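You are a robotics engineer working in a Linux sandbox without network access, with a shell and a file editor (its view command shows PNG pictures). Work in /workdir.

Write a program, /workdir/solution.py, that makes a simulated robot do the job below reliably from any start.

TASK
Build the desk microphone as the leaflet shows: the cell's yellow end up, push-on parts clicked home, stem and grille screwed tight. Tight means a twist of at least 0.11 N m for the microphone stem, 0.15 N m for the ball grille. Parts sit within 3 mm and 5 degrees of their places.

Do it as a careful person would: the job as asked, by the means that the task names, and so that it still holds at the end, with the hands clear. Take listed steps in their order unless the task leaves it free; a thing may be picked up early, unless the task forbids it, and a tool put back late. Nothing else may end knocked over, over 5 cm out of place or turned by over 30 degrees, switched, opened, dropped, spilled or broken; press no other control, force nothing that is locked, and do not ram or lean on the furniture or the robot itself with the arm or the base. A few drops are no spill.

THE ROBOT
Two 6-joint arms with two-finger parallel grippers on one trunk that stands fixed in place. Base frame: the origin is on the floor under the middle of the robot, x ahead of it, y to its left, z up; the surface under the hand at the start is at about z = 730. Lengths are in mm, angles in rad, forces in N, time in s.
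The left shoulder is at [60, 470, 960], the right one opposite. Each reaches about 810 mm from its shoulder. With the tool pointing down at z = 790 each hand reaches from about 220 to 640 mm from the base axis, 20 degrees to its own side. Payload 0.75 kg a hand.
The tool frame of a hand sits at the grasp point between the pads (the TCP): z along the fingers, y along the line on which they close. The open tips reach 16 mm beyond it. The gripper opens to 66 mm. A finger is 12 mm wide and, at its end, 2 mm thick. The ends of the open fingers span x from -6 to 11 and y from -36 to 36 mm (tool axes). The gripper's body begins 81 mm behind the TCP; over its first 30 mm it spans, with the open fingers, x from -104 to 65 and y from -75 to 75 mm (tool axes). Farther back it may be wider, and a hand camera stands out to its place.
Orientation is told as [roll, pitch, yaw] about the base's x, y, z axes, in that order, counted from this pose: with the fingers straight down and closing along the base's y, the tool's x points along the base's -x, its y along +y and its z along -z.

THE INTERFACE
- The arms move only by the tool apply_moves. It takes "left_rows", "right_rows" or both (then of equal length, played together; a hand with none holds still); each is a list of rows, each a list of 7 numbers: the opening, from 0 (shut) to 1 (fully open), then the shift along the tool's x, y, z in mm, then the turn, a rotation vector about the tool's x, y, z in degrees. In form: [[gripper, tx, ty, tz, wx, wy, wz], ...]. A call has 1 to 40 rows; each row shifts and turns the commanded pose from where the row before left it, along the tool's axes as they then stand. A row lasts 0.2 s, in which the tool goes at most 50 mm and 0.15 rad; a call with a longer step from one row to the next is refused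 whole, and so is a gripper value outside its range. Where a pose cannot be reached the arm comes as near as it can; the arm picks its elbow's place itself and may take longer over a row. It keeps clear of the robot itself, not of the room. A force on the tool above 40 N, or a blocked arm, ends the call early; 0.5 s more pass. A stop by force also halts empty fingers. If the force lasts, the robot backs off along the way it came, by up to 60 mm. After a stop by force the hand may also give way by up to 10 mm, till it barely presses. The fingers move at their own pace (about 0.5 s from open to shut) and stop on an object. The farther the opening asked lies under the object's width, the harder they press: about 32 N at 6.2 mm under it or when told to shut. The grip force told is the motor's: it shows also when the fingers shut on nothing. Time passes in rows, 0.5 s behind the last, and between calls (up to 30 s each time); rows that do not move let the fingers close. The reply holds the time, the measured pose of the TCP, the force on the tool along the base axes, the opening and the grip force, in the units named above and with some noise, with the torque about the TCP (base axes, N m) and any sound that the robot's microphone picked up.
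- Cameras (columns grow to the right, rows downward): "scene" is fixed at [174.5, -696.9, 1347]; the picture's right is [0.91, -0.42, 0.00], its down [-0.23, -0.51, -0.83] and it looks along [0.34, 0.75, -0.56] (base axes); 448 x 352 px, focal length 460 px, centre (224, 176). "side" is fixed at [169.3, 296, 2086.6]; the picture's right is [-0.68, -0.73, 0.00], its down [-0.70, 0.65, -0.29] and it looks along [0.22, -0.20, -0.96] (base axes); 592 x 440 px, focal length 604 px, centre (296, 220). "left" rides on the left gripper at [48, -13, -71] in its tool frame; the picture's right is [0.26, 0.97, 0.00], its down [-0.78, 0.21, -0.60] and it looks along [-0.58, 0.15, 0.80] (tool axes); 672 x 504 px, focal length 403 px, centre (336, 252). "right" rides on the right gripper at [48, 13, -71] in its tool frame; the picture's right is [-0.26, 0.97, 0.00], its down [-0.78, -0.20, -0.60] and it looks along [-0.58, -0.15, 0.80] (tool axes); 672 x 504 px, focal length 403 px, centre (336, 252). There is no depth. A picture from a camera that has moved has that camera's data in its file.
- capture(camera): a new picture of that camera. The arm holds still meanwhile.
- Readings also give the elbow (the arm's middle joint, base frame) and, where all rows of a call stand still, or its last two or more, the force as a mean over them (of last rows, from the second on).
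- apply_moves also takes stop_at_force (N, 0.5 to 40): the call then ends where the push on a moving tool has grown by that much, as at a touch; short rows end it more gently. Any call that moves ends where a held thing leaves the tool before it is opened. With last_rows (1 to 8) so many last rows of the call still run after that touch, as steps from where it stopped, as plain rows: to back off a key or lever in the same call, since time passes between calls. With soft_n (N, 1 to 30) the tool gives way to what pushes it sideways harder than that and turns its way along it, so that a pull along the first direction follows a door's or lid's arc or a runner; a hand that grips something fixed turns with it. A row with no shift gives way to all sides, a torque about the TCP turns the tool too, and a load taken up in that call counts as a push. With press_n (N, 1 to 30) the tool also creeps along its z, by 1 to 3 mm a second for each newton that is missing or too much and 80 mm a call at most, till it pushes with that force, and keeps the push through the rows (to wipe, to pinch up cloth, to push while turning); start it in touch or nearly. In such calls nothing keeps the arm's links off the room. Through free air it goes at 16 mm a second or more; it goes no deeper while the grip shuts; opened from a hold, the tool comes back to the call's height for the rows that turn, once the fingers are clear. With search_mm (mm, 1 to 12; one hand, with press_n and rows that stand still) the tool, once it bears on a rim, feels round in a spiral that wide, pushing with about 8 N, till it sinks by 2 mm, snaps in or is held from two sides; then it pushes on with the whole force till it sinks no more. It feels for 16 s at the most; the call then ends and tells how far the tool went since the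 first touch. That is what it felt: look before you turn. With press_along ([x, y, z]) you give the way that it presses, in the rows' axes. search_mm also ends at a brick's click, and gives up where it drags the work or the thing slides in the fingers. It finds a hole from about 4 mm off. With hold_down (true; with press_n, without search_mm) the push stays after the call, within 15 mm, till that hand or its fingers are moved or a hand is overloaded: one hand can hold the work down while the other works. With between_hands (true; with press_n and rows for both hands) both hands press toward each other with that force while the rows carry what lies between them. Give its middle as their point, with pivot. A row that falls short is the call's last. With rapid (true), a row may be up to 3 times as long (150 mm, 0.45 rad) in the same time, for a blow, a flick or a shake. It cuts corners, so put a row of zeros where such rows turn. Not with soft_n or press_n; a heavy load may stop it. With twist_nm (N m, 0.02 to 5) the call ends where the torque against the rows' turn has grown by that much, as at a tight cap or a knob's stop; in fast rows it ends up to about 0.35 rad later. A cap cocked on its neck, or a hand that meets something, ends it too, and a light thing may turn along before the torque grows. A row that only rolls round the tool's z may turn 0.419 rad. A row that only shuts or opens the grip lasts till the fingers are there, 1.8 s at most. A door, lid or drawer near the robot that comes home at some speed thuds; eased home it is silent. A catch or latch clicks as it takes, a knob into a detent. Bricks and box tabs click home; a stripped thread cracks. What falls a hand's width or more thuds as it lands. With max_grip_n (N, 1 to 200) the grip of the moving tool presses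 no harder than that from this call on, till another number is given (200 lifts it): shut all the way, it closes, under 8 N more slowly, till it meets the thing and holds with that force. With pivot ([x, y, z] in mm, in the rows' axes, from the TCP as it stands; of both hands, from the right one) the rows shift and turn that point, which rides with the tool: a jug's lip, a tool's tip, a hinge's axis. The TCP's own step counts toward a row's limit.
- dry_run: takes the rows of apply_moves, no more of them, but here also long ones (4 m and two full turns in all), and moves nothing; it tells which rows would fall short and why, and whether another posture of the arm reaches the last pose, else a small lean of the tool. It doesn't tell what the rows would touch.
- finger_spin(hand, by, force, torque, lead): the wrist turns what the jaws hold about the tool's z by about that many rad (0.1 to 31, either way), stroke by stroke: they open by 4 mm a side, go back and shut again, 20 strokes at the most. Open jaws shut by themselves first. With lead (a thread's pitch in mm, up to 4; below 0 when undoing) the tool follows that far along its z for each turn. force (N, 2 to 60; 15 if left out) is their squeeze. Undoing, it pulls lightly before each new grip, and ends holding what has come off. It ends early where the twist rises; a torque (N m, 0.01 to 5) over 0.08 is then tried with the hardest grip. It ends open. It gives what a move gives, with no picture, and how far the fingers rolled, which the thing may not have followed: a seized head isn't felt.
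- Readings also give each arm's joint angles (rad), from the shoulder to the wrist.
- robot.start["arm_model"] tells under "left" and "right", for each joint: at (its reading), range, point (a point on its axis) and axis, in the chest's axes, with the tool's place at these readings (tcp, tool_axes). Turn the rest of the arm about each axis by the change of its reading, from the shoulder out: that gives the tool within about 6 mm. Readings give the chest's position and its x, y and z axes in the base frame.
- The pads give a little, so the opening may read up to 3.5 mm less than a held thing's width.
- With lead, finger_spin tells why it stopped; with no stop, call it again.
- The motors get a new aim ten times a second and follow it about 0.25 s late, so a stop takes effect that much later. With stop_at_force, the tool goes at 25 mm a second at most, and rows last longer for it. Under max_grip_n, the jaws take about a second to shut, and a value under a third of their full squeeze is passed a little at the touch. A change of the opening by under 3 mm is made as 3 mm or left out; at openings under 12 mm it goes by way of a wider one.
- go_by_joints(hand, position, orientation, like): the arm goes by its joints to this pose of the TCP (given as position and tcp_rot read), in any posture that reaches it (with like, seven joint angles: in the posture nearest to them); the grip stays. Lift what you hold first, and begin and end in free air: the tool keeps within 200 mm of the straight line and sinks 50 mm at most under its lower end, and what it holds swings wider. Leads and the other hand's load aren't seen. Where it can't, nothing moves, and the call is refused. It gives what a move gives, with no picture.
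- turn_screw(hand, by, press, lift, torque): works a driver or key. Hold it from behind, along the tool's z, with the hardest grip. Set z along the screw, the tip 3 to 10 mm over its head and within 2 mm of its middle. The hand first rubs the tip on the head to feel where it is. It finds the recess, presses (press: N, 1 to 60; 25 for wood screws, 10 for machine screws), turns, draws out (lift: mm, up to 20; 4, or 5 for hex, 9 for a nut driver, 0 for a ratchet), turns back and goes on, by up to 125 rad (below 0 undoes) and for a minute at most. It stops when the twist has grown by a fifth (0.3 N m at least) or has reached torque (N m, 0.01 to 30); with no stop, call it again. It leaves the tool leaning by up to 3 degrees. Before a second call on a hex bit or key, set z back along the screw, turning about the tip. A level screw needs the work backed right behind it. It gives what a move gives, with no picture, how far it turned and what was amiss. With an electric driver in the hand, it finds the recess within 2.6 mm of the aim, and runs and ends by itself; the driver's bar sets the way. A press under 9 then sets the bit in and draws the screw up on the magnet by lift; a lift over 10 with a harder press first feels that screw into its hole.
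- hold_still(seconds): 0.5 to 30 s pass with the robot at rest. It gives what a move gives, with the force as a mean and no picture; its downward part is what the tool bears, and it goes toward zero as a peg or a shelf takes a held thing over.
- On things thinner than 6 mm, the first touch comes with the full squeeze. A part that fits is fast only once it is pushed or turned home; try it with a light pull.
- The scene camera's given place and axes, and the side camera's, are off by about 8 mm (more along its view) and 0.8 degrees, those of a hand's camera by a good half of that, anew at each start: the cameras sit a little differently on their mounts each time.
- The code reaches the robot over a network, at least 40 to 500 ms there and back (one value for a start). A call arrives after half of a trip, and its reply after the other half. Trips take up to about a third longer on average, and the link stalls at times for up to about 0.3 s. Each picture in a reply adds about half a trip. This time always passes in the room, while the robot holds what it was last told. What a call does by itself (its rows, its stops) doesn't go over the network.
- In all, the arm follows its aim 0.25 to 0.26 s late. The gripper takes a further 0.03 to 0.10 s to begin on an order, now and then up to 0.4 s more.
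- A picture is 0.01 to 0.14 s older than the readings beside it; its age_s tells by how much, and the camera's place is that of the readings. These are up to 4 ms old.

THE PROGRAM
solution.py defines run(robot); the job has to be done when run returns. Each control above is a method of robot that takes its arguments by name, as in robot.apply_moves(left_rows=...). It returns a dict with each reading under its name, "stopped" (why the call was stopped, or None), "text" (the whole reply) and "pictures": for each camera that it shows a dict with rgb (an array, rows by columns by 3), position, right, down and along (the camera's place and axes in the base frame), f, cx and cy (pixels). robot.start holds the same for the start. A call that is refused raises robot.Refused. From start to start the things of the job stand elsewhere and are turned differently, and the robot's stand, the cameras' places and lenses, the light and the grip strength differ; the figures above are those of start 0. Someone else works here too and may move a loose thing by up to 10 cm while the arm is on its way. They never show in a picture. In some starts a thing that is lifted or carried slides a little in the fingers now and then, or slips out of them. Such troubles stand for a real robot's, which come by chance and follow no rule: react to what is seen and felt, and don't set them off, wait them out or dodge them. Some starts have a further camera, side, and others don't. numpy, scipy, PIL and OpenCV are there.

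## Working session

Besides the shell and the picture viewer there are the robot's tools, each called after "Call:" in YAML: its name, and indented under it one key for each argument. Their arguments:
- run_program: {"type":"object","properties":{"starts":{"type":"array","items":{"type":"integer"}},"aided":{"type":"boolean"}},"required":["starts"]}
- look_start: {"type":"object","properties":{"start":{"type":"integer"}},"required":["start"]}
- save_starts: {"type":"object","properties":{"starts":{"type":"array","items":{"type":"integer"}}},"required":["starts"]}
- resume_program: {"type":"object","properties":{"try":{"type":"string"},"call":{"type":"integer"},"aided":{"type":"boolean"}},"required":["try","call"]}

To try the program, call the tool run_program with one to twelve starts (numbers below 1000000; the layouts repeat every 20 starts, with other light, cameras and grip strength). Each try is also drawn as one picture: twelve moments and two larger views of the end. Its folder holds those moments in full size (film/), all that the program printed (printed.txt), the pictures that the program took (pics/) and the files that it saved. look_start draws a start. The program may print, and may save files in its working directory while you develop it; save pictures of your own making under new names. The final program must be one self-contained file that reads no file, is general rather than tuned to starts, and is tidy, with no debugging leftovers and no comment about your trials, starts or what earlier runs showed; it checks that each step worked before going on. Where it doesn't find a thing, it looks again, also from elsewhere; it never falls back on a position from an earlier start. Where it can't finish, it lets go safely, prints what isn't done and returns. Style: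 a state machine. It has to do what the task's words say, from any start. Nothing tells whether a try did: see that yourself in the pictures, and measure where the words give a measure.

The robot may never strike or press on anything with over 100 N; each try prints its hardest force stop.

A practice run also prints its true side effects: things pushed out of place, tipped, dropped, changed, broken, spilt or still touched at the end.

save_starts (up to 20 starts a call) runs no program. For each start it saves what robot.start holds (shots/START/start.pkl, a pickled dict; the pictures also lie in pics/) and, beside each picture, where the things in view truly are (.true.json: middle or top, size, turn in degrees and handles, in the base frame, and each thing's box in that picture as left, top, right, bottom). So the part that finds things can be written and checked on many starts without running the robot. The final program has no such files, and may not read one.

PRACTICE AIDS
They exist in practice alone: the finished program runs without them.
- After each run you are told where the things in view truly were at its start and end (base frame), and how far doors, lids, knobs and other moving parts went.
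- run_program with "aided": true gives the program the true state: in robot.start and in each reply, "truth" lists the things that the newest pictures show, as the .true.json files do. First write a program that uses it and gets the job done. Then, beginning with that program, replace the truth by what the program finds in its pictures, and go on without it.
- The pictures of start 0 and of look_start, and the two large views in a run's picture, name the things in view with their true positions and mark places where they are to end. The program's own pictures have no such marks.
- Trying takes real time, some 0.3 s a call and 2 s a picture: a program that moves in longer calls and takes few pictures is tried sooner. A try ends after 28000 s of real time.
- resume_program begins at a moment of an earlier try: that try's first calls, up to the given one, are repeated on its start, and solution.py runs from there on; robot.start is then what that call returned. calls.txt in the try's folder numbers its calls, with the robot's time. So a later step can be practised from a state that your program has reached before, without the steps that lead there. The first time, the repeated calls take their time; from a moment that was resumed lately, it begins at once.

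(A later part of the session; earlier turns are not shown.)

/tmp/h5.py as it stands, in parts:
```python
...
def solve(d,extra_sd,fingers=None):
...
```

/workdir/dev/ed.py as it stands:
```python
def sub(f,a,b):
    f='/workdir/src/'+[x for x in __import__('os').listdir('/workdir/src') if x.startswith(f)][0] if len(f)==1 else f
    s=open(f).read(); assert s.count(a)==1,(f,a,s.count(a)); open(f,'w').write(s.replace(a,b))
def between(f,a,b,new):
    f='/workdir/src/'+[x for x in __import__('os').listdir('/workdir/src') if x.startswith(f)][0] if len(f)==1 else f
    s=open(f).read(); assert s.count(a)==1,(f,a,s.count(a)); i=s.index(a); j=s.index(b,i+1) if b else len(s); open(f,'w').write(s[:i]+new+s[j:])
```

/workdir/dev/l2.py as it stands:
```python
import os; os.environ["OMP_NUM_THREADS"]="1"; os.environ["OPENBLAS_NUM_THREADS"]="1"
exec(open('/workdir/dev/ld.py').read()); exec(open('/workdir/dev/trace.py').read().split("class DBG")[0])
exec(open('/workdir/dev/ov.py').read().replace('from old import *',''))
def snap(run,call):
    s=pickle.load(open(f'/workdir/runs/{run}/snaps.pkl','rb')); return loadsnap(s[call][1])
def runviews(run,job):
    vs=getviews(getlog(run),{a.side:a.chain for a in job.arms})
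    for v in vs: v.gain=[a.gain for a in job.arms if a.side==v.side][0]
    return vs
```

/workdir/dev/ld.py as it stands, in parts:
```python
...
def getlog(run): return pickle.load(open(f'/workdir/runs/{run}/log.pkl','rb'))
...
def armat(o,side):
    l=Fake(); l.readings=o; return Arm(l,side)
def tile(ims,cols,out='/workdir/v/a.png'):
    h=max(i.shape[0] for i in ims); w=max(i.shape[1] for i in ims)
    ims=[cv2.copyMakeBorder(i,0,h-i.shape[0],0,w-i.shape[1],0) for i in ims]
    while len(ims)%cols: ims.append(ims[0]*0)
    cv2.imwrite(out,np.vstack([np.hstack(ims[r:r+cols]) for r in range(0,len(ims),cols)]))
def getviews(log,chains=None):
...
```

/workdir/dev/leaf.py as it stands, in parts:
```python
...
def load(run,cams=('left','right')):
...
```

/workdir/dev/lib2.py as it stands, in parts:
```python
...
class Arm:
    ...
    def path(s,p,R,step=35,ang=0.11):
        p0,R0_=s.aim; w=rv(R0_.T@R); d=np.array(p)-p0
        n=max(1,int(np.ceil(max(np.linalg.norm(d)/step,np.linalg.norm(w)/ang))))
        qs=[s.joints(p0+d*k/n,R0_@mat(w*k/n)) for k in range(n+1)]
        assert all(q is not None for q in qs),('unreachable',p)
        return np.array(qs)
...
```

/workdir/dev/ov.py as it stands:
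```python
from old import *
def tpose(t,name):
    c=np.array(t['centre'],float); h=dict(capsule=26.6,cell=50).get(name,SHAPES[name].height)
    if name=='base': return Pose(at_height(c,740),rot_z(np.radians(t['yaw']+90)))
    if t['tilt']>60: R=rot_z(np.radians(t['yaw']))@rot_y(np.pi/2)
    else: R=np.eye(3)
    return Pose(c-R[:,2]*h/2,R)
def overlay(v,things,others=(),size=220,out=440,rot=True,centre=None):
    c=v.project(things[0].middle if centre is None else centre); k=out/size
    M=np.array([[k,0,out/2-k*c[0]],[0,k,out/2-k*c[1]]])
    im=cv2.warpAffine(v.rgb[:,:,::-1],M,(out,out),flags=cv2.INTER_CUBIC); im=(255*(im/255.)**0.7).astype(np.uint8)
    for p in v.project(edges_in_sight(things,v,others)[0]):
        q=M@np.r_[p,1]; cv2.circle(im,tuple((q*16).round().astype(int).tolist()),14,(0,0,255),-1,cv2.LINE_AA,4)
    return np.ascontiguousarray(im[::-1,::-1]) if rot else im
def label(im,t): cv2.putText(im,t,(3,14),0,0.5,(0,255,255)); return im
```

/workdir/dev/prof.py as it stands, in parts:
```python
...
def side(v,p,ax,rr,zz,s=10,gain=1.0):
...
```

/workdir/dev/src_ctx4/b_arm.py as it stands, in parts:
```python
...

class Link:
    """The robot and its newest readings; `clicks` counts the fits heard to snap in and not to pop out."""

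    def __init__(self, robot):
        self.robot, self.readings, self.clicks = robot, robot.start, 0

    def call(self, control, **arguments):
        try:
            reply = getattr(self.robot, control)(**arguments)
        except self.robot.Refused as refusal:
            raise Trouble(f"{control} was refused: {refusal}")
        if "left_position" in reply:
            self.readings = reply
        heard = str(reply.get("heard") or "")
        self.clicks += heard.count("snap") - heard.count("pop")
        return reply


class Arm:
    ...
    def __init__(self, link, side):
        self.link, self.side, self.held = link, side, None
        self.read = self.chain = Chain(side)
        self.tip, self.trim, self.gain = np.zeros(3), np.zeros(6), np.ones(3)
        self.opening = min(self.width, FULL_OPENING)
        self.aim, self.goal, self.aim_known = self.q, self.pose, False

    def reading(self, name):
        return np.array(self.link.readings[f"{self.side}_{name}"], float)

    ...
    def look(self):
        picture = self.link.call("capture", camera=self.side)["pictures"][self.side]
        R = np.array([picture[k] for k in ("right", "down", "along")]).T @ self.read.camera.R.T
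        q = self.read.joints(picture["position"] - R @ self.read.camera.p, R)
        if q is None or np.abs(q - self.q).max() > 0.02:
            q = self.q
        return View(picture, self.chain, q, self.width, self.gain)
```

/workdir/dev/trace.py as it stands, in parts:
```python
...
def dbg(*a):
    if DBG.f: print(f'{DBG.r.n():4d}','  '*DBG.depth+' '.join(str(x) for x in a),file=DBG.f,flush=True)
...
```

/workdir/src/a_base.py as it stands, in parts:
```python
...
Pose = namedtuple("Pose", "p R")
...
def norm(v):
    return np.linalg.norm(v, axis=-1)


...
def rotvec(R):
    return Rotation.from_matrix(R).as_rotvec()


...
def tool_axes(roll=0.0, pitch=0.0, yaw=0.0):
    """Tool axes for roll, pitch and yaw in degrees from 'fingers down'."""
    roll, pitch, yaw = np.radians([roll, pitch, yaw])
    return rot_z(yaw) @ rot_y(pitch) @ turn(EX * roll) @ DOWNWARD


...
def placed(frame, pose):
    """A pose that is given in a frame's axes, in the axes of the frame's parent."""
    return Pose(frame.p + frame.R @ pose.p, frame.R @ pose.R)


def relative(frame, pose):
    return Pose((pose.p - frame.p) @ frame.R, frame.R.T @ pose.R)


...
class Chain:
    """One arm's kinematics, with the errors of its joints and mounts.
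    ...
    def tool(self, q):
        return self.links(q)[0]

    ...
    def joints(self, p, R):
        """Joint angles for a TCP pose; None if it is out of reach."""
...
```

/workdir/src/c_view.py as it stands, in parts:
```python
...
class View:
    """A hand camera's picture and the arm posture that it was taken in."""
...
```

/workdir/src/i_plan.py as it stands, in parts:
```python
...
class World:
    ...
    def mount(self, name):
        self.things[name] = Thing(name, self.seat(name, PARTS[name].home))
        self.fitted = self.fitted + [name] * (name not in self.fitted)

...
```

```bash
cd /workdir; cat > /tmp/h10.py <<'E'
exec(open('/workdir/dev/l2.py').read())
log=getlog('050_start117')
vs=[v for v in getviews(log[:290]) if v.side=='right']
print([(v.focal,tuple(v.centre)) for v in vs[:14]])
ims=[label(cv2.resize((255*(v.rgb[120:220,420:520,::-1]/255.)**0.6).astype(np.uint8),None,fx=2.5,fy=2.5),f'{v.i} w{v.width}') for v in vs if v.width>65][:24]
for im in ims: cv2.line(im,(0,60),(250,60),(0,0,255),1); cv2.line(im,(80,0),(80,250),(0,0,255),1)
tile(ims,6)
E
python /tmp/h10.py | sed 's/np.float64//g'
```

```text
[(402.8, ((335.5), (251.5))), (402.8, ((335.5), (251.5))), (402.8, ((335.5), (251.5))), (402.8, ((335.5), (251.5))), (402.8, ((335.5), (251.5))), (402.8, ((335.5), (251.5))), (402.8, ((335.5), (251.5))), (402.8, ((335.5), (251.5))), (402.8, ((335.5), (251.5))), (402.8, ((335.5), (251.5))), (402.8, ((335.5), (251.5))), (402.8, ((335.5), (251.5))), (402.8, ((335.5), (251.5))), (402.8, ((335.5), (251.5)))]
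```

View /workdir/v/a.png

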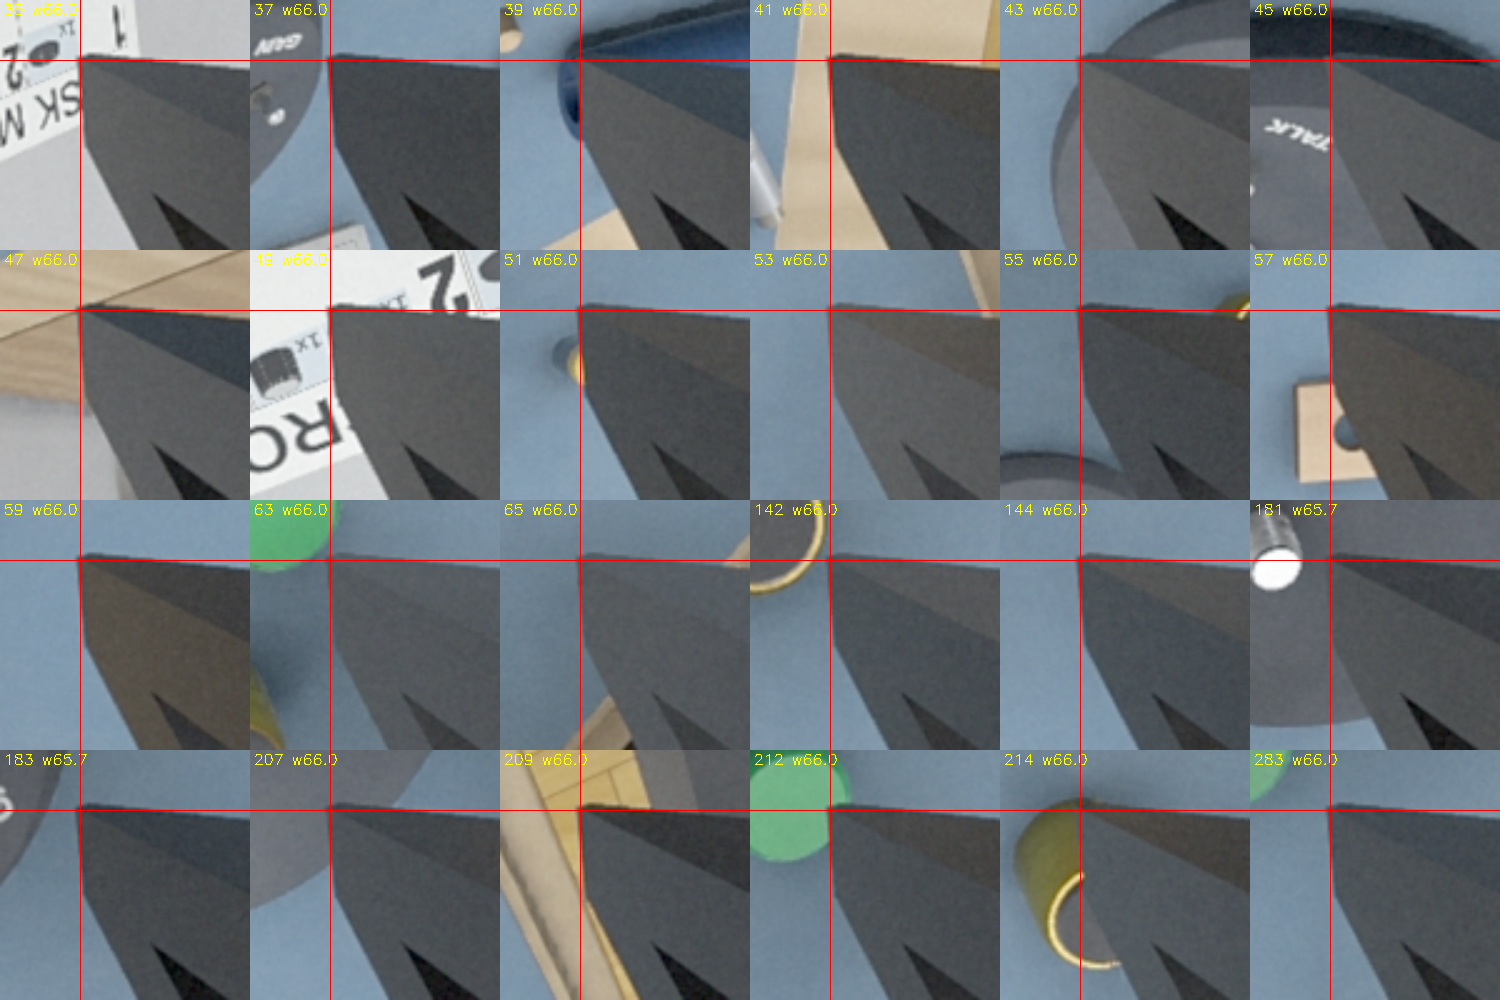

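```bash
cd /workdir; cat > /tmp/h11.py <<'E'
exec(open('/workdir/dev/l2.py').read())
M=pickle.load(open('/tmp/calmarks.pkl','rb'))
for run in M:
    log=getlog(run); res={'left':[], 'right':[]}
    for i,e in enumerate(log[:61]):
        o=e['out']
        if 'left_position' in o: last=o
        if e['name']=='capture':
            for c,p in o['pictures'].items():
                A=armat(last,c); tool=A.read.tool(A.q)
                eye=Pose(np.array(p['position']),np.array([p[k] for k in ("right","down","along")]).T)
                d=relative(A.read.eye(A.q),eye)
                R=eye.R@A.read.camera.R.T; q=A.read.joints(eye.p-R@A.read.camera.p,R)
                res[c].append(np.r_[d.p,rotvec(d.R)*1e3,np.abs(q-A.q).max()*1e3])
    print(run,*[f'{np.median(v,0)[:6].round(1)} max dq {np.max(v,0)[6]:.0f}' for v in res.values()])
    if run=='050_start117': print(np.array(res['right']))
E
python /tmp/h11.py | sed 's/np.float64//g'
```

```text
050_start119 [ 0.1  0.1  0.3 -0.5 -0.7  0.6] max dq 6 [-0.4  0.  -0.4 -0.4 -1.   0.4] max dq 4
050_start117 [ 0.2 -0.8 -0.5  0.4  0.6  0.2] max dq 9 [ 0.7  0.   6.   0.4  0.5 -0.3] max dq 33
[[ 0.6 -0.2  6.2  0.5  0.6  0.7 21.5]
 [ 0.7 -0.1  6.3  0.6  0.9  1.1 33.3]
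 [ 0.4  0.1  6.4 -0.1  0.5  1.1 25.2]
 [ 0.5 -0.2  6.4  0.3  0.3 -1.2 17.1]
 [ 0.5  0.7  6.  -0.7  0.4 -0.9 19.3]
 [ 0.9  0.1  6.   0.4  0.7  0.5 18.4]
 [ 0.7 -0.   6.1 -0.1  0.3  0.9 20. ]
 [ 0.7 -0.3  5.6  1.2 -0.3  0.  12. ]
 [ 0.9 -0.2  5.7  0.8  0.1 -0.4 16.9]
 [ 0.4  0.7  6.2 -0.9  0.7 -0.3 15.2]
 [ 0.8  0.3  5.8 -0.2  1.1 -0.3 15.3]
 [ 0.9  0.   5.7  1.   1.3 -0.7 16.5]
 [ 0.8  0.3  5.8  0.9  0.5 -0.9 17.2]]
046_start66 [ 0.6 -0.1  0.1 -0.8 -0.4 -0.4] max dq 11 [-0.3  0.4  0.1  0.  -0.9 -1. ] max dq 8
046_start62 [ 0.4 -0.5 -0.5 -0.5 -1.  -0.5] max dq 11 [ 0.4  0.4  0.2  0.3 -1.  -0.9] max dq 13
046_start105 [-0.5 -0.1  0.3 -0.5 -0.5  0.3] max dq 8 [-0.1 -0.2 -0.7 -0.  -0.8 -0.1] max dq 5
043_start79 [-0.2  0.1  0.2 -1.3 -0.8  2.2] max dq 7 [-0.2 -0.6 -0.3 -1.6 -1.6  1.6] max dq 14
043_start74 [ 0.2  0.1  0.5 -1.2 -0.7 -1.5] max dq 14 [-0.5  0.3 -0.2  0.5 -0.7 -1.8] max dq 6
043_start63 [-0.4  0.2  3.1 -1.   0.8  0.8] max dq 23 [-0.4 -0.2 -0.7 -1.   0.7 -0.1] max dq 5
043_start48 [ 0.2  0.2  0.3 -0.5  0.4  0.3] max dq 7 [-0.4  0.3 -0.4 -0.1 -0.1 -0.6] max dq 4
042_start47 [ 0.6 -0.1 -0.1 -0.6 -0.3 -0.9] max dq 9 [-0.   0.4 -0.   0.1  0.2 -0.9] max dq 5
042_start44 [ 0.7 -0.3 -0.2 -0.7 -0.8 -0.1] max dq 11 [ 0.1  0.4 -0.1 -0.6 -0.9 -0.7] max dq 11
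041_start59 [0.3 0.1 0.3 0.8 0.4 0.6] max dq 5 [-0.5  0.2 -0.2  0.1  0.1  0.4] max dq 5
041_start52 [ 0.5 -0.5 -0.4 -0.3 -1.3 -0.1] max dq 9 [ 0.3  0.3  0.1  1.1 -1.5 -0.3] max dq 9
041_start46 [-0.5 -0.2  0.2 -1.3 -0.2 -0.2] max dq 11 [-0.1 -0.2 -0.7 -0.5 -0.1 -0.9] max dq 4
041_start43 [-0.4 -0.6 -0.3 -0.6 -0.8  0.9] max dq 9 [ 0.7 -0.  -0.3 -0.9 -0.7  0.6] max dq 5
039_start41 [ 0.8 -0.3 -0.3  0.4 -0.1 -0.2] max dq 8 [-0.1  0.4  1.6  0.7 -0.4 -0.3] max dq 8
039_start39 [-0.   0.1  0.4  0.3  0.4 -0.9] max dq 5 [-0.5  0.1 -0.4  0.6  0.4 -0.7] max dq 7
039_start28 [-0.2  0.   0.5 -0.  -0.3  0.5] max dq 10 [-0.5 -2.1 -0.6  0.2 -0.5  0.4] max dq 19
039_start23 [-0.4 -0.8 -0.2  0.1  0.5 -0.6] max dq 13 [ 0.6 -0.2 -0.4  0.7  0.3 -0.4] max dq 6
039_start20 [ 0.4 -0.4 -0.3 -0.2 -0.6  0.9] max dq 7 [ 0.3  0.3  0.1 -0.3 -1.2  0.5] max dq 8
039_start18 [-0.2 -0.5 -0.4 -0.3 -0.4 -1.3] max dq 9 [ 0.5  0.1 -0.2  0.9 -0.5 -1. ] max dq 9
039_start17 [ 0.7 -0.3 -0.2  0.4 -0.2  0.3] max dq 8 [-0.1  0.4  0.1  0.6 -0.4  0.5] max dq 5
038_start9 [-0.6 -0.2  0.4 -1.3  1.  -0.2] max dq 13 [-0.  -0.3 -0.7 -1.3  0.7 -0.6] max dq 5
038_start16 [-0.1 -0.8 -0.7 -0.3 -0.3  0.8] max dq 7 [ 0.7 -0.  -0.1 -0.3 -0.5  0.4] max dq 7
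038_start15 [ 0.3 -0.3 -0.2 -1.1  1.   0.9] max dq 7 [ 0.2  0.3 -0.1 -1.6  1.  -0.6] max dq 7
038_start14 [ 0.6 -0.3 -0.4  0.4 -0.3  0.8] max dq 9 [ 0.3  0.4  0.1  0.2 -0.8  0.5] max dq 10
038_start13 [ 0.5 -0.1  0.2  0.9 -0.5 -0.3] max dq 8 [-0.3  0.3  0.   1.2 -0.6  0. ] max dq 5
038_start11 [-0.6 -0.4 -0.  -1.7 -0.3 -0. ] max dq 15 [ 0.5 -0.3 -0.5 -1.2 -0.5 -1.2] max dq 7
038_start10 [ 0.6 -0.1 -0.1 -1.  -0.9  0.7] max dq 14 [-0.   0.4  0.1 -1.5 -0.4  0.4] max dq 5
037_start27 [ 0.3 -0.6 -0.5 -0.7  0.8 -0.3] max dq 10 [ 0.6  0.2 -0.1 -0.5  0.2 -0.8] max dq 10
037_start25 [ 0.7 -0.3 -0.5 -0.8  0.7 -0.4] max dq 9 [ 0.2  0.4  0.  -0.6  0.5 -0.6] max dq 11
037_start24 [ 0.6 -0.1 -0.2 -0.1  0.1 -0.1] max dq 7 [ 0.   0.3 -0.  -0.3  0.3 -0.4] max dq 5
037_start22 [-0.1 -1.6  0.5  0.4 -0.9  0.4] max dq 23 [-0.4  0.  -0.5 -0.1 -1.5  0.7] max dq 5
037_start21 [ 0.5  0.1  0.1 -1.9 -1.   0. ] max dq 11 [-0.2  0.3 -0.1 -1.3 -0.9 -0.7] max dq 3
037_start19 [ 0.4  0.   0.2  0.2  1.  -0.4] max dq 4 [-0.3  0.3 -0.   0.5  1.  -0.8] max dq 6
037_start12 [ 0.8 -0.2 -0.  -1.5 -0.7  0.5] max dq 14 [-0.1  0.4  0.3 -1.4 -0.6 -0.4] max dq 7
034_start8 [-0.5  0.1  0.5 -0.8  1.3  0.6] max dq 8 [-0.4 -0.2 -0.6 -1.2  1.  -0.5] max dq 6
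034_start6 [ 0.5 -0.   0.1 -0.4 -1.4  0.9] max dq 7 [-0.2  0.3  0.2 -0.5 -1.2  0.1] max dq 6
034_start3 [ 0.4 -0.5 -0.3 -0.  -0.1  0.4] max dq 10 [ 0.3  0.3 -0.  -0.2 -0.1  0.2] max dq 7
034_start0 [ 0.8 -0.1  0.1 -0.4  1.   0.4] max dq 9 [-0.3  0.3  0.  -0.8  0.3 -0. ] max dq 6
```

```bash
cd /workdir; cat > /tmp/h12.py <<'E'
exec(open('/workdir/dev/l2.py').read())
M=pickle.load(open('/tmp/calmarks.pkl','rb'))
def cp(p): return Pose(np.array(p['position']),np.array([p[k] for k in ("right","down","along")]).T)
allr=[]
for run in M:
    log=getlog(run); res={'left':[], 'right':[]}
    o=log[0]['out']; mount={c:relative(armat(o,c).read.tool(armat(o,c).q),cp(o['pictures'][c])) for c in res}
    for i,e in enumerate(log[:400]):
        o=e['out']
        if 'left_position' in o: last=o
        if e['name']=='capture':
            for c,p in o['pictures'].items():
                if c not in res: continue
                A=armat(last,c); d=relative(placed(A.read.tool(A.q),mount[c]),cp(p))
                res[c].append(np.r_[d.p,rotvec(d.R)*1e3])
    allr+=[np.r_[np.mean(v,0),np.std(v,0)] for v in res.values()]
allr=np.array(allr); print(allr.mean(0),allr.std(0),np.abs(allr).max(0),sep='\n')
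print({k:v for k,v in log[0]['out']['pictures']['left'].items() if k not in('png','rgb')})
print([k for k in log[8]['out']])
E
python /tmp/h12.py | sed 's/np.float64//g'
```

```text
[-0.1 -0.  -0.1  0.   0.1  0.1  0.3  0.3  0.3  0.7  0.7  0.7]
[0.4 0.3 0.3 0.7 0.6 0.7 0.1 0.1 0.1 0.2 0.2 0.2]
[0.7 0.6 0.5 2.  1.7 1.7 0.5 0.6 0.5 1.4 1.3 1.6]
{'position': array([ 331.5,  163.2, 1069.9]), 'right': array([-0.3,  1. ,  0. ]), 'down': array([0.8, 0.2, 0.6]), 'along': array([ 0.6,  0.2, -0.8]), 'f': 402.8, 'cx': 336.0, 'cy': 252.0, 'age_s': 0.045}
['stopped', 'text', 'taken', 'truth', 'pictures']
```

```bash
cd /workdir; cat > /tmp/h13.py <<'E'
exec(open('/workdir/dev/l2.py').read())
M=pickle.load(open('/tmp/calmarks.pkl','rb'))
def cp(p): return Pose(np.array(p['position']),np.array([p[k] for k in ("right","down","along")]).T)
def tp(o,c): return Pose(np.array(o[c+'_position']),tool_axes(*np.degrees(o[c+'_tcp_rot'])))
def v6(d): return np.r_[d.p,rotvec(d.R)*1e3]
for run in list(M)[:8]:
    log=getlog(run); res={'left':[], 'right':[]}
    o=log[0]['out']
    nom={c:Chain(c).camera for c in res}
    st={c:v6(relative(placed(tp(o,c),nom[c]),cp(o['pictures'][c]))) for c in res}
    for i,e in enumerate(log[:700]):
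        o=e['out']
        if 'left_position' in o: last=o
        if e['name']=='capture':
            for c,p in o['pictures'].items():
                if c not in res: continue
                res[c].append(v6(relative(placed(tp(last,c),nom[c]),cp(p))))
    for c in res: print(run,c[0],st[c],np.mean(res[c][:13],0),np.mean(res[c][13:],0),np.std(res[c][:13],0))
np.set_printoptions(precision=8); print(log[0]['out']['pictures']['left']['right'],log[0]['out']['pictures']['left']['position'])
E
python /tmp/h13.py | sed 's/np.float64//g'
```

```text
050_start119 l [-0.3  0.2  0.6  0.3 -1.6  2.9] [ 0.1  0.3  0.3  0.3 -0.6  1. ] [ 0.2  0.1  0.2  0.2 -0.7  1.5] [0.3 0.3 0.2 0.6 0.7 0.8]
050_start119 r [-0.4  0.4 -0.2  0.7 -1.5  0.1] [-0.4  0.1 -0.3  0.2 -1.1  0.4] [-0.3  0.2 -0.4  0.6 -0.8  0.7] [0.1 0.3 0.2 0.8 0.8 0.9]
050_start117 l [ 0.4 -0.6 -0.   1.1  1.5  0.4] [ 0.1 -0.7 -0.4  0.8  0.3  0.4] [-0.4 -0.7 -0.2  1.   0.2 -0. ] [0.4 0.3 0.5 0.6 0.8 0.4]
050_start117 r [ 0.7  0.3  5.8 -0.1  0.5 -0.9] [ 0.7  0.1  6.   0.7  0.5 -0.2] [ 0.2  0.4  6.1  0.2  0.4 -0.5] [0.2 0.3 0.3 0.8 0.4 0.8]
046_start66 l [ 0.6  0.1  0.3 -0.7 -0.3 -1. ] [ 0.7 -0.1  0.1 -0.3 -0.6 -0.3] [ 0.5 -0.1  0.2 -0.3 -0.2 -0. ] [0.2 0.3 0.3 0.7 1.1 0.6]
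046_start66 r [ 0.   0.9  0.1 -0.3 -1.5 -1.8] [-0.3  0.4  0.1  0.3 -0.6 -1. ] [-0.3  0.7 -0.1  0.1 -1.4 -0.3] [0.3 0.3 0.3 0.6 0.8 0.9]
046_start62 l [ 0.7 -0.4  0.1  0.9 -1.6 -0. ] [ 0.4 -0.5 -0.4  0.1 -1.1 -0.5] [ 0.  -0.4  0.   0.1 -0.7  0.2] [0.2 0.2 0.4 0.8 0.6 0.9]
046_start62 r [ 0.7  0.2 -0.3  0.2 -2.1 -1.1] [ 0.4  0.3  0.1  0.5 -1.2 -1.1] [ 0.3  0.6  0.1  1.3 -1.3 -0.6] [0.3 0.3 0.3 0.7 0.8 0.9]
046_start105 l [-0.7 -0.2  0.3  0.3 -1.5 -0.6] [-0.4 -0.1  0.2 -0.  -0.7  0.2] [-0.4 -0.   0.2  0.2 -0.5  0.7] [0.2 0.4 0.2 0.6 0.8 0.8]
046_start105 r [-0.5 -0.2 -0.5  0.2  0.3 -0.3] [-0.1 -0.1 -0.7  0.4 -0.6 -0.3] [ 0.  -0.2 -0.5  0.1 -0.9 -0.1] [0.3 0.3 0.3 0.6 0.6 0.4]
043_start79 l [-0.5  0.   0.4 -1.7 -2.3  1.5] [-0.1  0.1  0.3 -0.7 -1.4  2.3] [-0.1  0.3  0.2 -0.4 -0.4  2.7] [0.3 0.2 0.2 0.9 1.6 1. ]
043_start79 r [-0.6 -0.6 -0.2 -0.9  0.1  1.6] [-0.3 -0.5 -0.4 -1.4 -1.3  1.5] [-0.3 -0.7 -0.4 -1.1 -0.8  2. ] [0.3 0.2 0.2 0.9 1.5 1.3]
043_start74 l [ 0.2  0.5  0.9  1.  -1.4 -2.7] [ 0.4  0.2  0.5 -0.6 -0.8 -1.2] [ 0.5  0.1  0.4 -1.  -0.5 -0.5] [0.4 0.5 0.1 1.3 1.3 0.6]
043_start74 r [-0.5  0.5 -0.  -0.4 -0.9 -2.2] [-0.6  0.3 -0.2  0.8 -0.9 -1.9] [-0.6  0.3 -0.2  0.6 -1.6 -1.1] [0.2 0.3 0.2 1.4 1.1 1.1]
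043_start63 l [-0.8  0.   3.2 -0.5  1.5  0.6] [-0.4  0.1  3.1 -0.5  0.6  0.8] [-0.2  0.2  3.  -0.1  0.8  0. ] [0.4 0.5 0.2 0.6 0.6 0.7]
043_start63 r [-0.6 -0.  -0.3 -0.6  1.4  0.1] [-0.4 -0.1 -0.6 -0.7  0.7 -0.3] [-0.3 -0.1 -0.5 -0.8  0.4 -0.3] [0.2 0.2 0.3 0.5 1.1 0.7]
[-0.2545  0.9668  0.0205] [ 229.7   76.9 1133.9]
```

```bash
cd /workdir; cat > /tmp/h14.py <<'E'
exec(open('/tmp/h5.py').read().split("if __name__")[0])
def cp(p): return Pose(np.array(p['position']),np.array([p[k] for k in ("right","down","along")]).T)
for run in list(M)[:16]:
    log=getlog(run); rows=[]
    o=log[0]['out']; start={c:relative(armat(o,c).read.tool(armat(o,c).q),cp(o['pictures'][c])) for c in('left','right')}
    for i,e in enumerate(log[:61]):
        o=e['out']
        if 'left_position' in o: last=o
        if e['name']=='capture':
            for c,p in o['pictures'].items():
                A=armat(last,c); eye=cp(p); R=eye.R@start[c].R.T
                rows.append((c,A.q,A.read.joints(eye.p-R@start[c].p,R)))
    rows=rows[:8]+rows[13:21]; d=M[run]; out=[]
    for qs in (d['qs'],[(c,a) for c,a,b in rows],[(c,b) for c,a,b in rows],[(c,(a+b)/2) for c,a,b in rows]):
        dd=dict(d,qs=qs)
        for _ in range(2):
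            x,r,_=solve(dd,[1e-9]*4); dd['x']=x[:35]
        out.append(f'{r:.3f} {[(x[o+11:o+14]*4@Chain(s).camera.R)[2].round(1) for o,s in((0,"left"),(17,"right"))]}')
    print(run,*out,sep=' | ',flush=True)
E
python /tmp/h14.py | sed 's/np.float64//g;s/[()]//g'
```

```text
050_start119 | 0.352 [7.7, -2.8] | 0.341 [7.4, -3.0] | 0.366 [8.3, -2.9] | 0.330 [7.8, -3.0]
050_start117 | 0.466 [-3.1, -16.6] | 0.369 [-3.2, -11.2] | 0.298 [-3.1, -11.3] | 0.293 [-3.1, -11.2]
046_start66 | 0.280 [-1.4, -5.7] | 0.367 [-2.0, -5.3] | 0.285 [-1.1, -5.5] | 0.281 [-1.6, -5.4]
046_start62 | 0.313 [-2.3, 2.2] | 0.410 [-2.9, 1.6] | 0.317 [-2.2, 1.9] | 0.348 [-2.6, 1.7]
046_start105 | 0.583 [1.0, 5.8] | 0.607 [0.8, 5.4] | 0.583 [1.2, 5.3] | 0.554 [1.0, 5.4]
043_start79 | 0.283 [12.0, -5.3] | 0.349 [11.6, -5.2] | 0.289 [12.4, -5.5] | 0.287 [12.0, -5.3]
043_start74 | 0.348 [-0.5, 5.0] | 0.359 [-0.8, 4.6] | 0.362 [0.4, 4.9] | 0.333 [-0.2, 4.8]
043_start63 | 0.375 [-13.3, 1.8] | 0.377 [-11.4, 1.7] | 0.306 [-10.5, 1.5] | 0.292 [-10.9, 1.6]
043_start48 | 0.307 [3.0, 1.9] | 0.475 [3.1, 1.8] | 0.316 [3.2, 1.7] | 0.363 [3.2, 1.7]
042_start47 | 0.272 [-2.7, -0.4] | 0.337 [-2.8, -0.6] | 0.267 [-2.5, -0.3] | 0.265 [-2.6, -0.5]
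042_start44 | 0.355 [-8.2, 0.5] | 0.449 [-8.6, 0.1] | 0.355 [-7.9, 0.5] | 0.332 [-8.3, 0.3]
041_start59 | 0.345 [-0.0, 3.0] | 0.371 [-0.1, 3.0] | 0.346 [0.3, 3.0] | 0.343 [0.1, 3.0]
041_start52 | 0.367 [1.6, 1.2] | 0.359 [1.1, 1.5] | 0.362 [1.3, 1.3] | 0.339 [1.2, 1.4]
041_start46 | 0.281 [6.7, 9.8] | 0.392 [6.5, 9.4] | 0.271 [6.9, 9.1] | 0.283 [6.7, 9.2]
041_start43 | 0.333 [9.7, -7.7] | 0.389 [9.0, -8.2] | 0.335 [9.4, -8.2] | 0.335 [9.2, -8.2]
039_start41 | 0.260 [-2.6, -12.5] | 0.290 [-3.3, -11.2] | 0.268 [-2.2, -11.2] | 0.244 [-2.8, -11.2]
```

```bash
cd /workdir; cp -r src dev/src_ctx5; python - <<'E'
exec(open('/workdir/dev/ed.py').read())
sub('b','''        self.aim, self.goal, self.aim_known = self.q, self.pose, False

    def reading''','''        self.aim, self.goal, self.aim_known = self.q, self.pose, False
        self.read.camera = relative(self.pose, camera_pose(link.readings["pictures"][side]))

    def reading''')
between('b','''        R = np.array([picture[k] for k in ("right", "down", "along")]).T @ self.read.camera.R.T''','''        return View(picture''','''        eye, q = camera_pose(picture), self.q
        R = eye.R @ self.read.camera.R.T
        told = self.read.joints(eye.p - R @ self.read.camera.p, R)
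        if told is not None and np.abs(told - q).max() < 0.03:
            q = (q + told) / 2
''')
sub('b','''class Link:''','''def camera_pose(picture):
    return Pose(np.array(picture["position"]), np.array([picture[k] for k in ("right", "down", "along")]).T)


class Link:''')
E
tail -12 src/b_arm.py; cat dev/ed.py; sed -n 185,200p runs/049_start117/calls.txt; ls runs/049_start117/pics | head -8; grep -n -i "stop\|force" runs/049_start117/calls.txt | head; cat runs/049_start117/printed.txt
```

```text
    def set_opening(self, opening, squeeze=200):
        self.opening = float(np.clip(opening, 0, FULL_OPENING))
        self.play([[0] * 6], max_grip_n=squeeze)

    def look(self):
        picture = self.link.call("capture", camera=self.side)["pictures"][self.side]
        eye, q = camera_pose(picture), self.q
        R = eye.R @ self.read.camera.R.T
        told = self.read.joints(eye.p - R @ self.read.camera.p, R)
        if told is not None and np.abs(told - q).max() < 0.03:
            q = (q + told) / 2
        return View(picture, self.chain, q, self.width, self.gain)
def sub(f,a,b):
    f='/workdir/src/'+[x for x in __import__('os').listdir('/workdir/src') if x.startswith(f)][0] if len(f)==1 else f
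    s=open(f).read(); assert s.count(a)==1,(f,a,s.count(a)); open(f,'w').write(s.replace(a,b))
def between(f,a,b,new):
    f='/workdir/src/'+[x for x in __import__('os').listdir('/workdir/src') if x.startswith(f)][0] if len(f)==1 else f
    s=open(f).read(); assert s.count(a)==1,(f,a,s.count(a)); i=s.index(a); j=s.index(b,i+1) if b else len(s); open(f,'w').write(s[:i]+new+s[j:])
185 267.9 s apply_moves
186 269.5 s apply_moves
187 271.2 s apply_moves
188 272.2 s apply_moves
189 273.2 s apply_moves
190 274.9 s apply_moves
191 275.9 s apply_moves
192 276.8 s apply_moves
193 277.8 s apply_moves
194 278.8 s apply_moves
195 280.4 s apply_moves
196 281.3 s go_by_joints
197 286.4 s apply_moves
198 287.4 s apply_moves
199 290.6 s apply_moves
200 290.8 s capture
000_left.json
000_left.png
000_right.json
000_right.png
000_scene.json
000_scene.png
000_side.json
000_side.png
Stopped because the base is not where it was. Not done: cap, knob, stem, barrel, cell, ring, capsule, grille.
```

View /workdir/runs/049_start117/film.png

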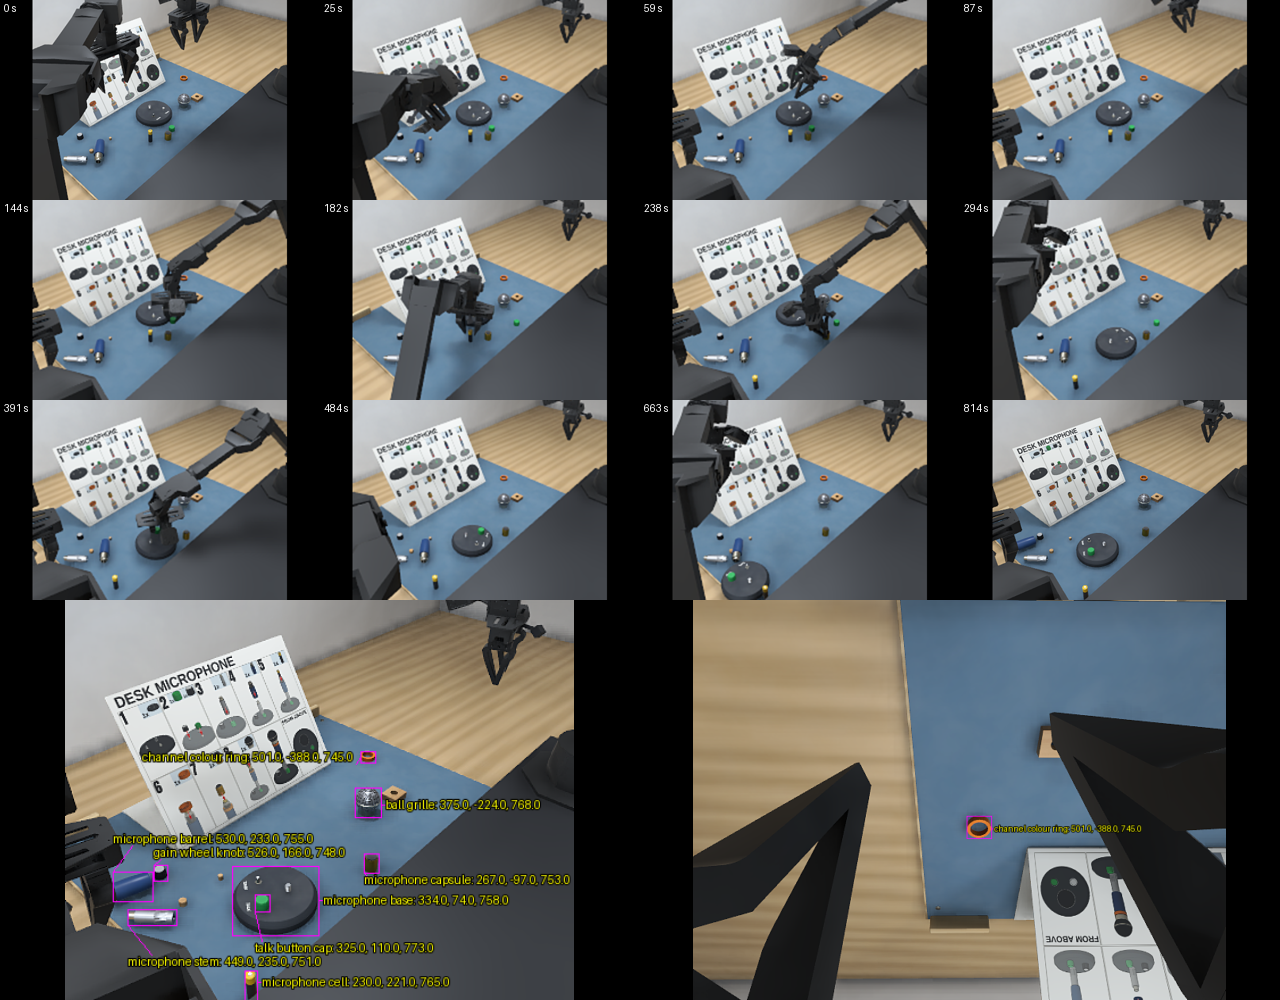

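```bash
cd /workdir; cat > /tmp/h15.py <<'E'
exec(open('/workdir/dev/l2.py').read())
import re
for run in [os.path.basename(os.path.dirname(f)) for f in sorted(glob.glob('/workdir/runs/0[345]*/dbg.txt'))]:
    if int(run[:3])<37: continue
    L=open(f'/workdir/runs/{run}/dbg.txt').read().splitlines()
    try: log=getlog(run)
    except: continue
    if log[0]['out']['clock']>1: continue
    for k,l in enumerate(L):
        m=re.match(r'\s*(\d+)\s+shut (.) stud at',l)
        if m:
            i=int(m[1]); side=dict(l='left',r='right')[m[2]]; F=[]; Z=[]; 
            for e in log[i:i+30]:
                if e['name']!='apply_moves' or e['out'][side+'_width']>15: break
                F.append(e['out'][side+'_ft_force']); Z.append(e['out'][side+'_position'])
            F=np.array(F); Z=np.array(Z)
            print(run,side[0],len(F),'maxF',norm(F).max().round(0),F[norm(F).argmax()],'from',Z[0],'to',Z[-1], 'zrange',(Z[:,2]-Z[0,2]).min().round(1),(Z[:,2]-Z[0,2]).max().round(1))
E
python /tmp/h15.py; sed -n 160,200p runs/049_start119/calls.txt | tr '\n' ';'; echo;  sed -n 165,200p runs/049_start117/calls.txt | tr '\n' ';'
```

```text
037_start12 l 8 maxF 17.0 [ 10.6 -11.   -7.7] from [531.1  -3.  782.5] to [383.  74. 780.] zrange -2.5 0.0
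037_start19 r 8 maxF 18.0 [14.7  4.8 -8.6] from [443.8 -50.3 780.9] to [304.2  36.3 780.1] zrange -0.9 0.3
037_start21 r 10 maxF 22.0 [ -7.7 -17.8   9.4] from [ 445.2 -101.4  784.2] to [339.6  67.4 784.4] zrange -0.4 0.4
037_start22 r 9 maxF 17.0 [14.4  5.7 -6.8] from [444.6 -54.8 782.3] to [304.1  37.7 783.6] zrange 0.0 1.4
037_start24 r 12 maxF 22.0 [ -0.2 -21.3   6.4] from [ 445.  -100.7  784.2] to [299.4  50.9 783.6] zrange -1.0 0.0
037_start25 l 8 maxF 18.0 [ 12.1 -11.9  -6.9] from [445.8  -0.5 782.3] to [304.6  43.5 783. ] zrange -0.2 0.7
037_start27 l 7 maxF 16.0 [12.9 -7.6 -5.6] from [398.5 101.2 781.7] to [282.1 102.9 781.4] zrange -0.5 0.0
038_start10 l 7 maxF 17.0 [14.9 -6.4 -4.7] from [444.6  89.8 784.9] to [345.6  52.1 785.5] zrange 0.0 0.9
038_start11 l 8 maxF 18.0 [ 13.2 -10.2  -7.4] from [444.8   0.2 780.6] to [307.2  41.2 782.3] zrange 0.0 1.7
038_start13 r 9 maxF 18.0 [15.3  6.2 -8.1] from [448.  -57.3 784.3] to [307.2  37.4 783.1] zrange -1.3 0.0
038_start14 r 10 maxF 17.0 [15.   5.8 -6.2] from [445.6 -51.4 783.2] to [308.2  42.  783.4] zrange -0.2 0.2
038_start15 l 9 maxF 18.0 [15.3 -6.4 -8. ] from [447.6  97.9 783.2] to [308.2  38.2 783.6] zrange 0.0 0.6
038_start16 l 8 maxF 20.0 [ 13.9 -11.7  -7.5] from [448.3   9.9 781.5] to [307.5  56.9 781.5] zrange -0.3 0.0
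038_start9 r 12 maxF 21.0 [ -1.7 -20.9   2.1] from [497.7 -63.5 780.6] to [356.   75.5 778.3] zrange -2.5 0.0
039_start17 r 11 maxF 12.0 [  1.  -11.8   0.8] from [444.5 -99.6 784.6] to [274.7  64.8 785.3] zrange -0.7 0.7
039_start18 l 8 maxF 14.0 [12.8 -3.5 -5.7] from [398.6 102.4 784.1] to [285.2  40.  784.1] zrange -0.2 0.1
039_start20 l 8 maxF 20.0 [15.2 -9.1 -8.8] from [490.   41.7 785.9] to [343.9  53.9 786.6] zrange 0.0 1.1
039_start23 r 11 maxF 18.0 [15.3  5.9 -6.5] from [492.5 -48.3 785.6] to [337.2  59.3 785.2] zrange -0.6 0.5
039_start28 l 8 maxF 18.0 [16.2 -6.2 -5.9] from [449.8 107.  783.2] to [311.4  84.6 783.4] zrange -0.1 0.2
039_start39 r 9 maxF 17.0 [15.   5.5 -4.9] from [443.4 -50.5 783. ] to [292.1  43.9 782.1] zrange -1.2 0.2
039_start41 r 10 maxF 24.0 [-11.5 -19.4   8.5] from [ 444.9 -102.   783.4] to [337.1  65.3 785.1] zrange 0.0 1.9
041_start43 r 9 maxF 16.0 [14.4  6.  -4.2] from [493.2 -47.5 785.6] to [349.2  55.  784.9] zrange -0.8 0.0
041_start46 l 8 maxF 18.0 [14.1 -7.6 -8. ] from [498.3 102.6 784. ] to [358.1  78.  785.2] zrange 0.0 1.2
041_start52 l 8 maxF 17.0 [ 10.9 -10.8  -7.2] from [531.2  -3.  782.9] to [384.6  73.6 780.1] zrange -2.9 0.0
041_start59 r 10 maxF 22.0 [  1.1 -21.    7.8] from [444.  -49.5 784.6] to [295.6  48.2 783.6] zrange -1.4 0.1
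042_start44 r 11 maxF 19.0 [  1.9 -18.4   3.6] from [ 444.9 -101.9  784.2] to [292.3  51.7 783.9] zrange -0.3 0.3
042_start47 l 7 maxF 16.0 [11.8 -7.2 -7.2] from [398.6 102.3 781.1] to [284.9 104.5 780.9] zrange -0.4 0.1
042_start48 l 8 maxF 18.0 [14.7 -7.1 -7.8] from [450.7 106.2 783.8] to [313.   87.2 784.1] zrange -0.2 0.3
042_start79 r 10 maxF 16.0 [14.1  5.8 -3. ] from [444.2 -49.  783.5] to [293.   47.  782.4] zrange -1.4 0.0
043_start48 l 8 maxF 17.0 [14.7 -7.2 -3.9] from [450.3 106.5 784.1] to [313.9  88.  784. ] zrange -0.4 0.0
043_start63 r 9 maxF 17.0 [15.5  5.6 -5.6] from [492.5 -48.1 786. ] to [351.6  55.  785.2] zrange -1.0 0.2
043_start74 r 10 maxF 19.0 [  0.5 -18.6   4.6] from [445.4 -51.9 784.7] to [304.9  43.1 784.6] zrange -0.2 0.2
043_start79 r 10 maxF 17.0 [14.8  5.9 -5.6] from [444.2 -49.4 783.1] to [291.4  49.2 782.1] zrange -1.3 0.5
045_start105 l 8 maxF 18.0 [ 12.2 -11.6  -6.9] from [445.8  -1.1 782. ] to [306.6  42.6 783.3] zrange 0.0 1.3
046_start105 l 8 maxF 18.0 [ 11.2 -11.   -8.6] from [446.3  -1.1 780.3] to [308.2  43.9 782. ] zrange 0.0 1.7
046_start62 r 9 maxF 14.0 [  1.5 -13.6   0.2] from [444.6 -54.4 782. ] to [309.4  38.3 783.1] zrange 0.0 1.2
046_start66 l 8 maxF 18.0 [14.9 -7.3 -7.2] from [496.8 103.5 783.8] to [357.9  76.5 784.6] zrange 0.0 0.9
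050_start117 r 10 maxF 18.0 [ -1.6 -17.7   1.2] from [444.5 -99.  782.7] to [303.   51.2 783.9] zrange 0.0 1.3
050_start119 r 10 maxF 19.0 [  4.8 -16.8   6.6] from [444.4 -50.1 783.5] to [291.6  48.8 782.3] zrange -1.5 0.3
160 228.9 s apply_moves;161 229.6 s apply_moves;162 230.4 s apply_moves;163 231.2 s apply_moves;164 231.9 s apply_moves;165 232.7 s apply_moves;166 233.4 s apply_moves;167 234.4 s apply_moves;168 235.5 s apply_moves;169 236.8 s apply_moves;170 237.8 s apply_moves;171 239.8 s apply_moves;172 239.9 s capture;173 241.5 s apply_moves;174 241.5 s capture;175 245.2 s apply_moves;176 250.2 s apply_moves;177 250.3 s capture;178 251.9 s apply_moves;179 251.9 s capture;180 254.6 s apply_moves;181 259.6 s apply_moves;182 260.4 s apply_moves;183 261.1 s apply_moves;184 261.9 s apply_moves;185 262.6 s apply_moves;186 263.4 s apply_moves;187 264.2 s apply_moves;188 265.2 s apply_moves;189 266.1 s apply_moves;190 266.9 s apply_moves;191 268.5 s apply_moves;192 269.2 s apply_moves;193 270.0 s apply_moves;194 270.9 s apply_moves;195 271.8 s go_by_joints;196 279.9 s apply_moves;197 280.0 s capture;198 283.4 s apply_moves;199 283.5 s capture;200 286.3 s apply_moves;
165 243.3 s apply_moves;166 244.8 s apply_moves;167 247.6 s apply_moves;168 247.7 s capture;169 249.4 s apply_moves;170 249.6 s capture;171 251.1 s apply_moves;172 252.7 s apply_moves;173 253.5 s apply_moves;174 254.3 s apply_moves;175 255.2 s apply_moves;176 256.0 s apply_moves;177 256.8 s apply_moves;178 257.7 s apply_moves;179 258.5 s apply_moves;180 259.5 s apply_moves;181 261.4 s apply_moves;182 263.0 s apply_moves;183 264.6 s apply_moves;184 266.2 s apply_moves;185 267.9 s apply_moves;186 269.5 s apply_moves;187 271.2 s apply_moves;188 272.2 s apply_moves;189 273.2 s apply_moves;190 274.9 s apply_moves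;191 275.9 s apply_moves;192 276.8 s apply_moves;193 277.8 s apply_moves;194 278.8 s apply_moves;195 280.4 s apply_moves;196 281.3 s go_by_joints;197 286.4 s apply_moves;198 287.4 s apply_moves;199 290.6 s apply_moves;200 290.8 s capture;
```

```bash
cd /workdir; cat > solution.py <<'E'
def run(robot):
    s=robot.start
    for k,v in s.items():
        if k not in('pictures','arm_model','text'): print(k,v)
    for c in ('scene','left','right'):
        o=robot.capture(camera=c)
    print(o.get('truth'))
E
```

```text
(no output)
```

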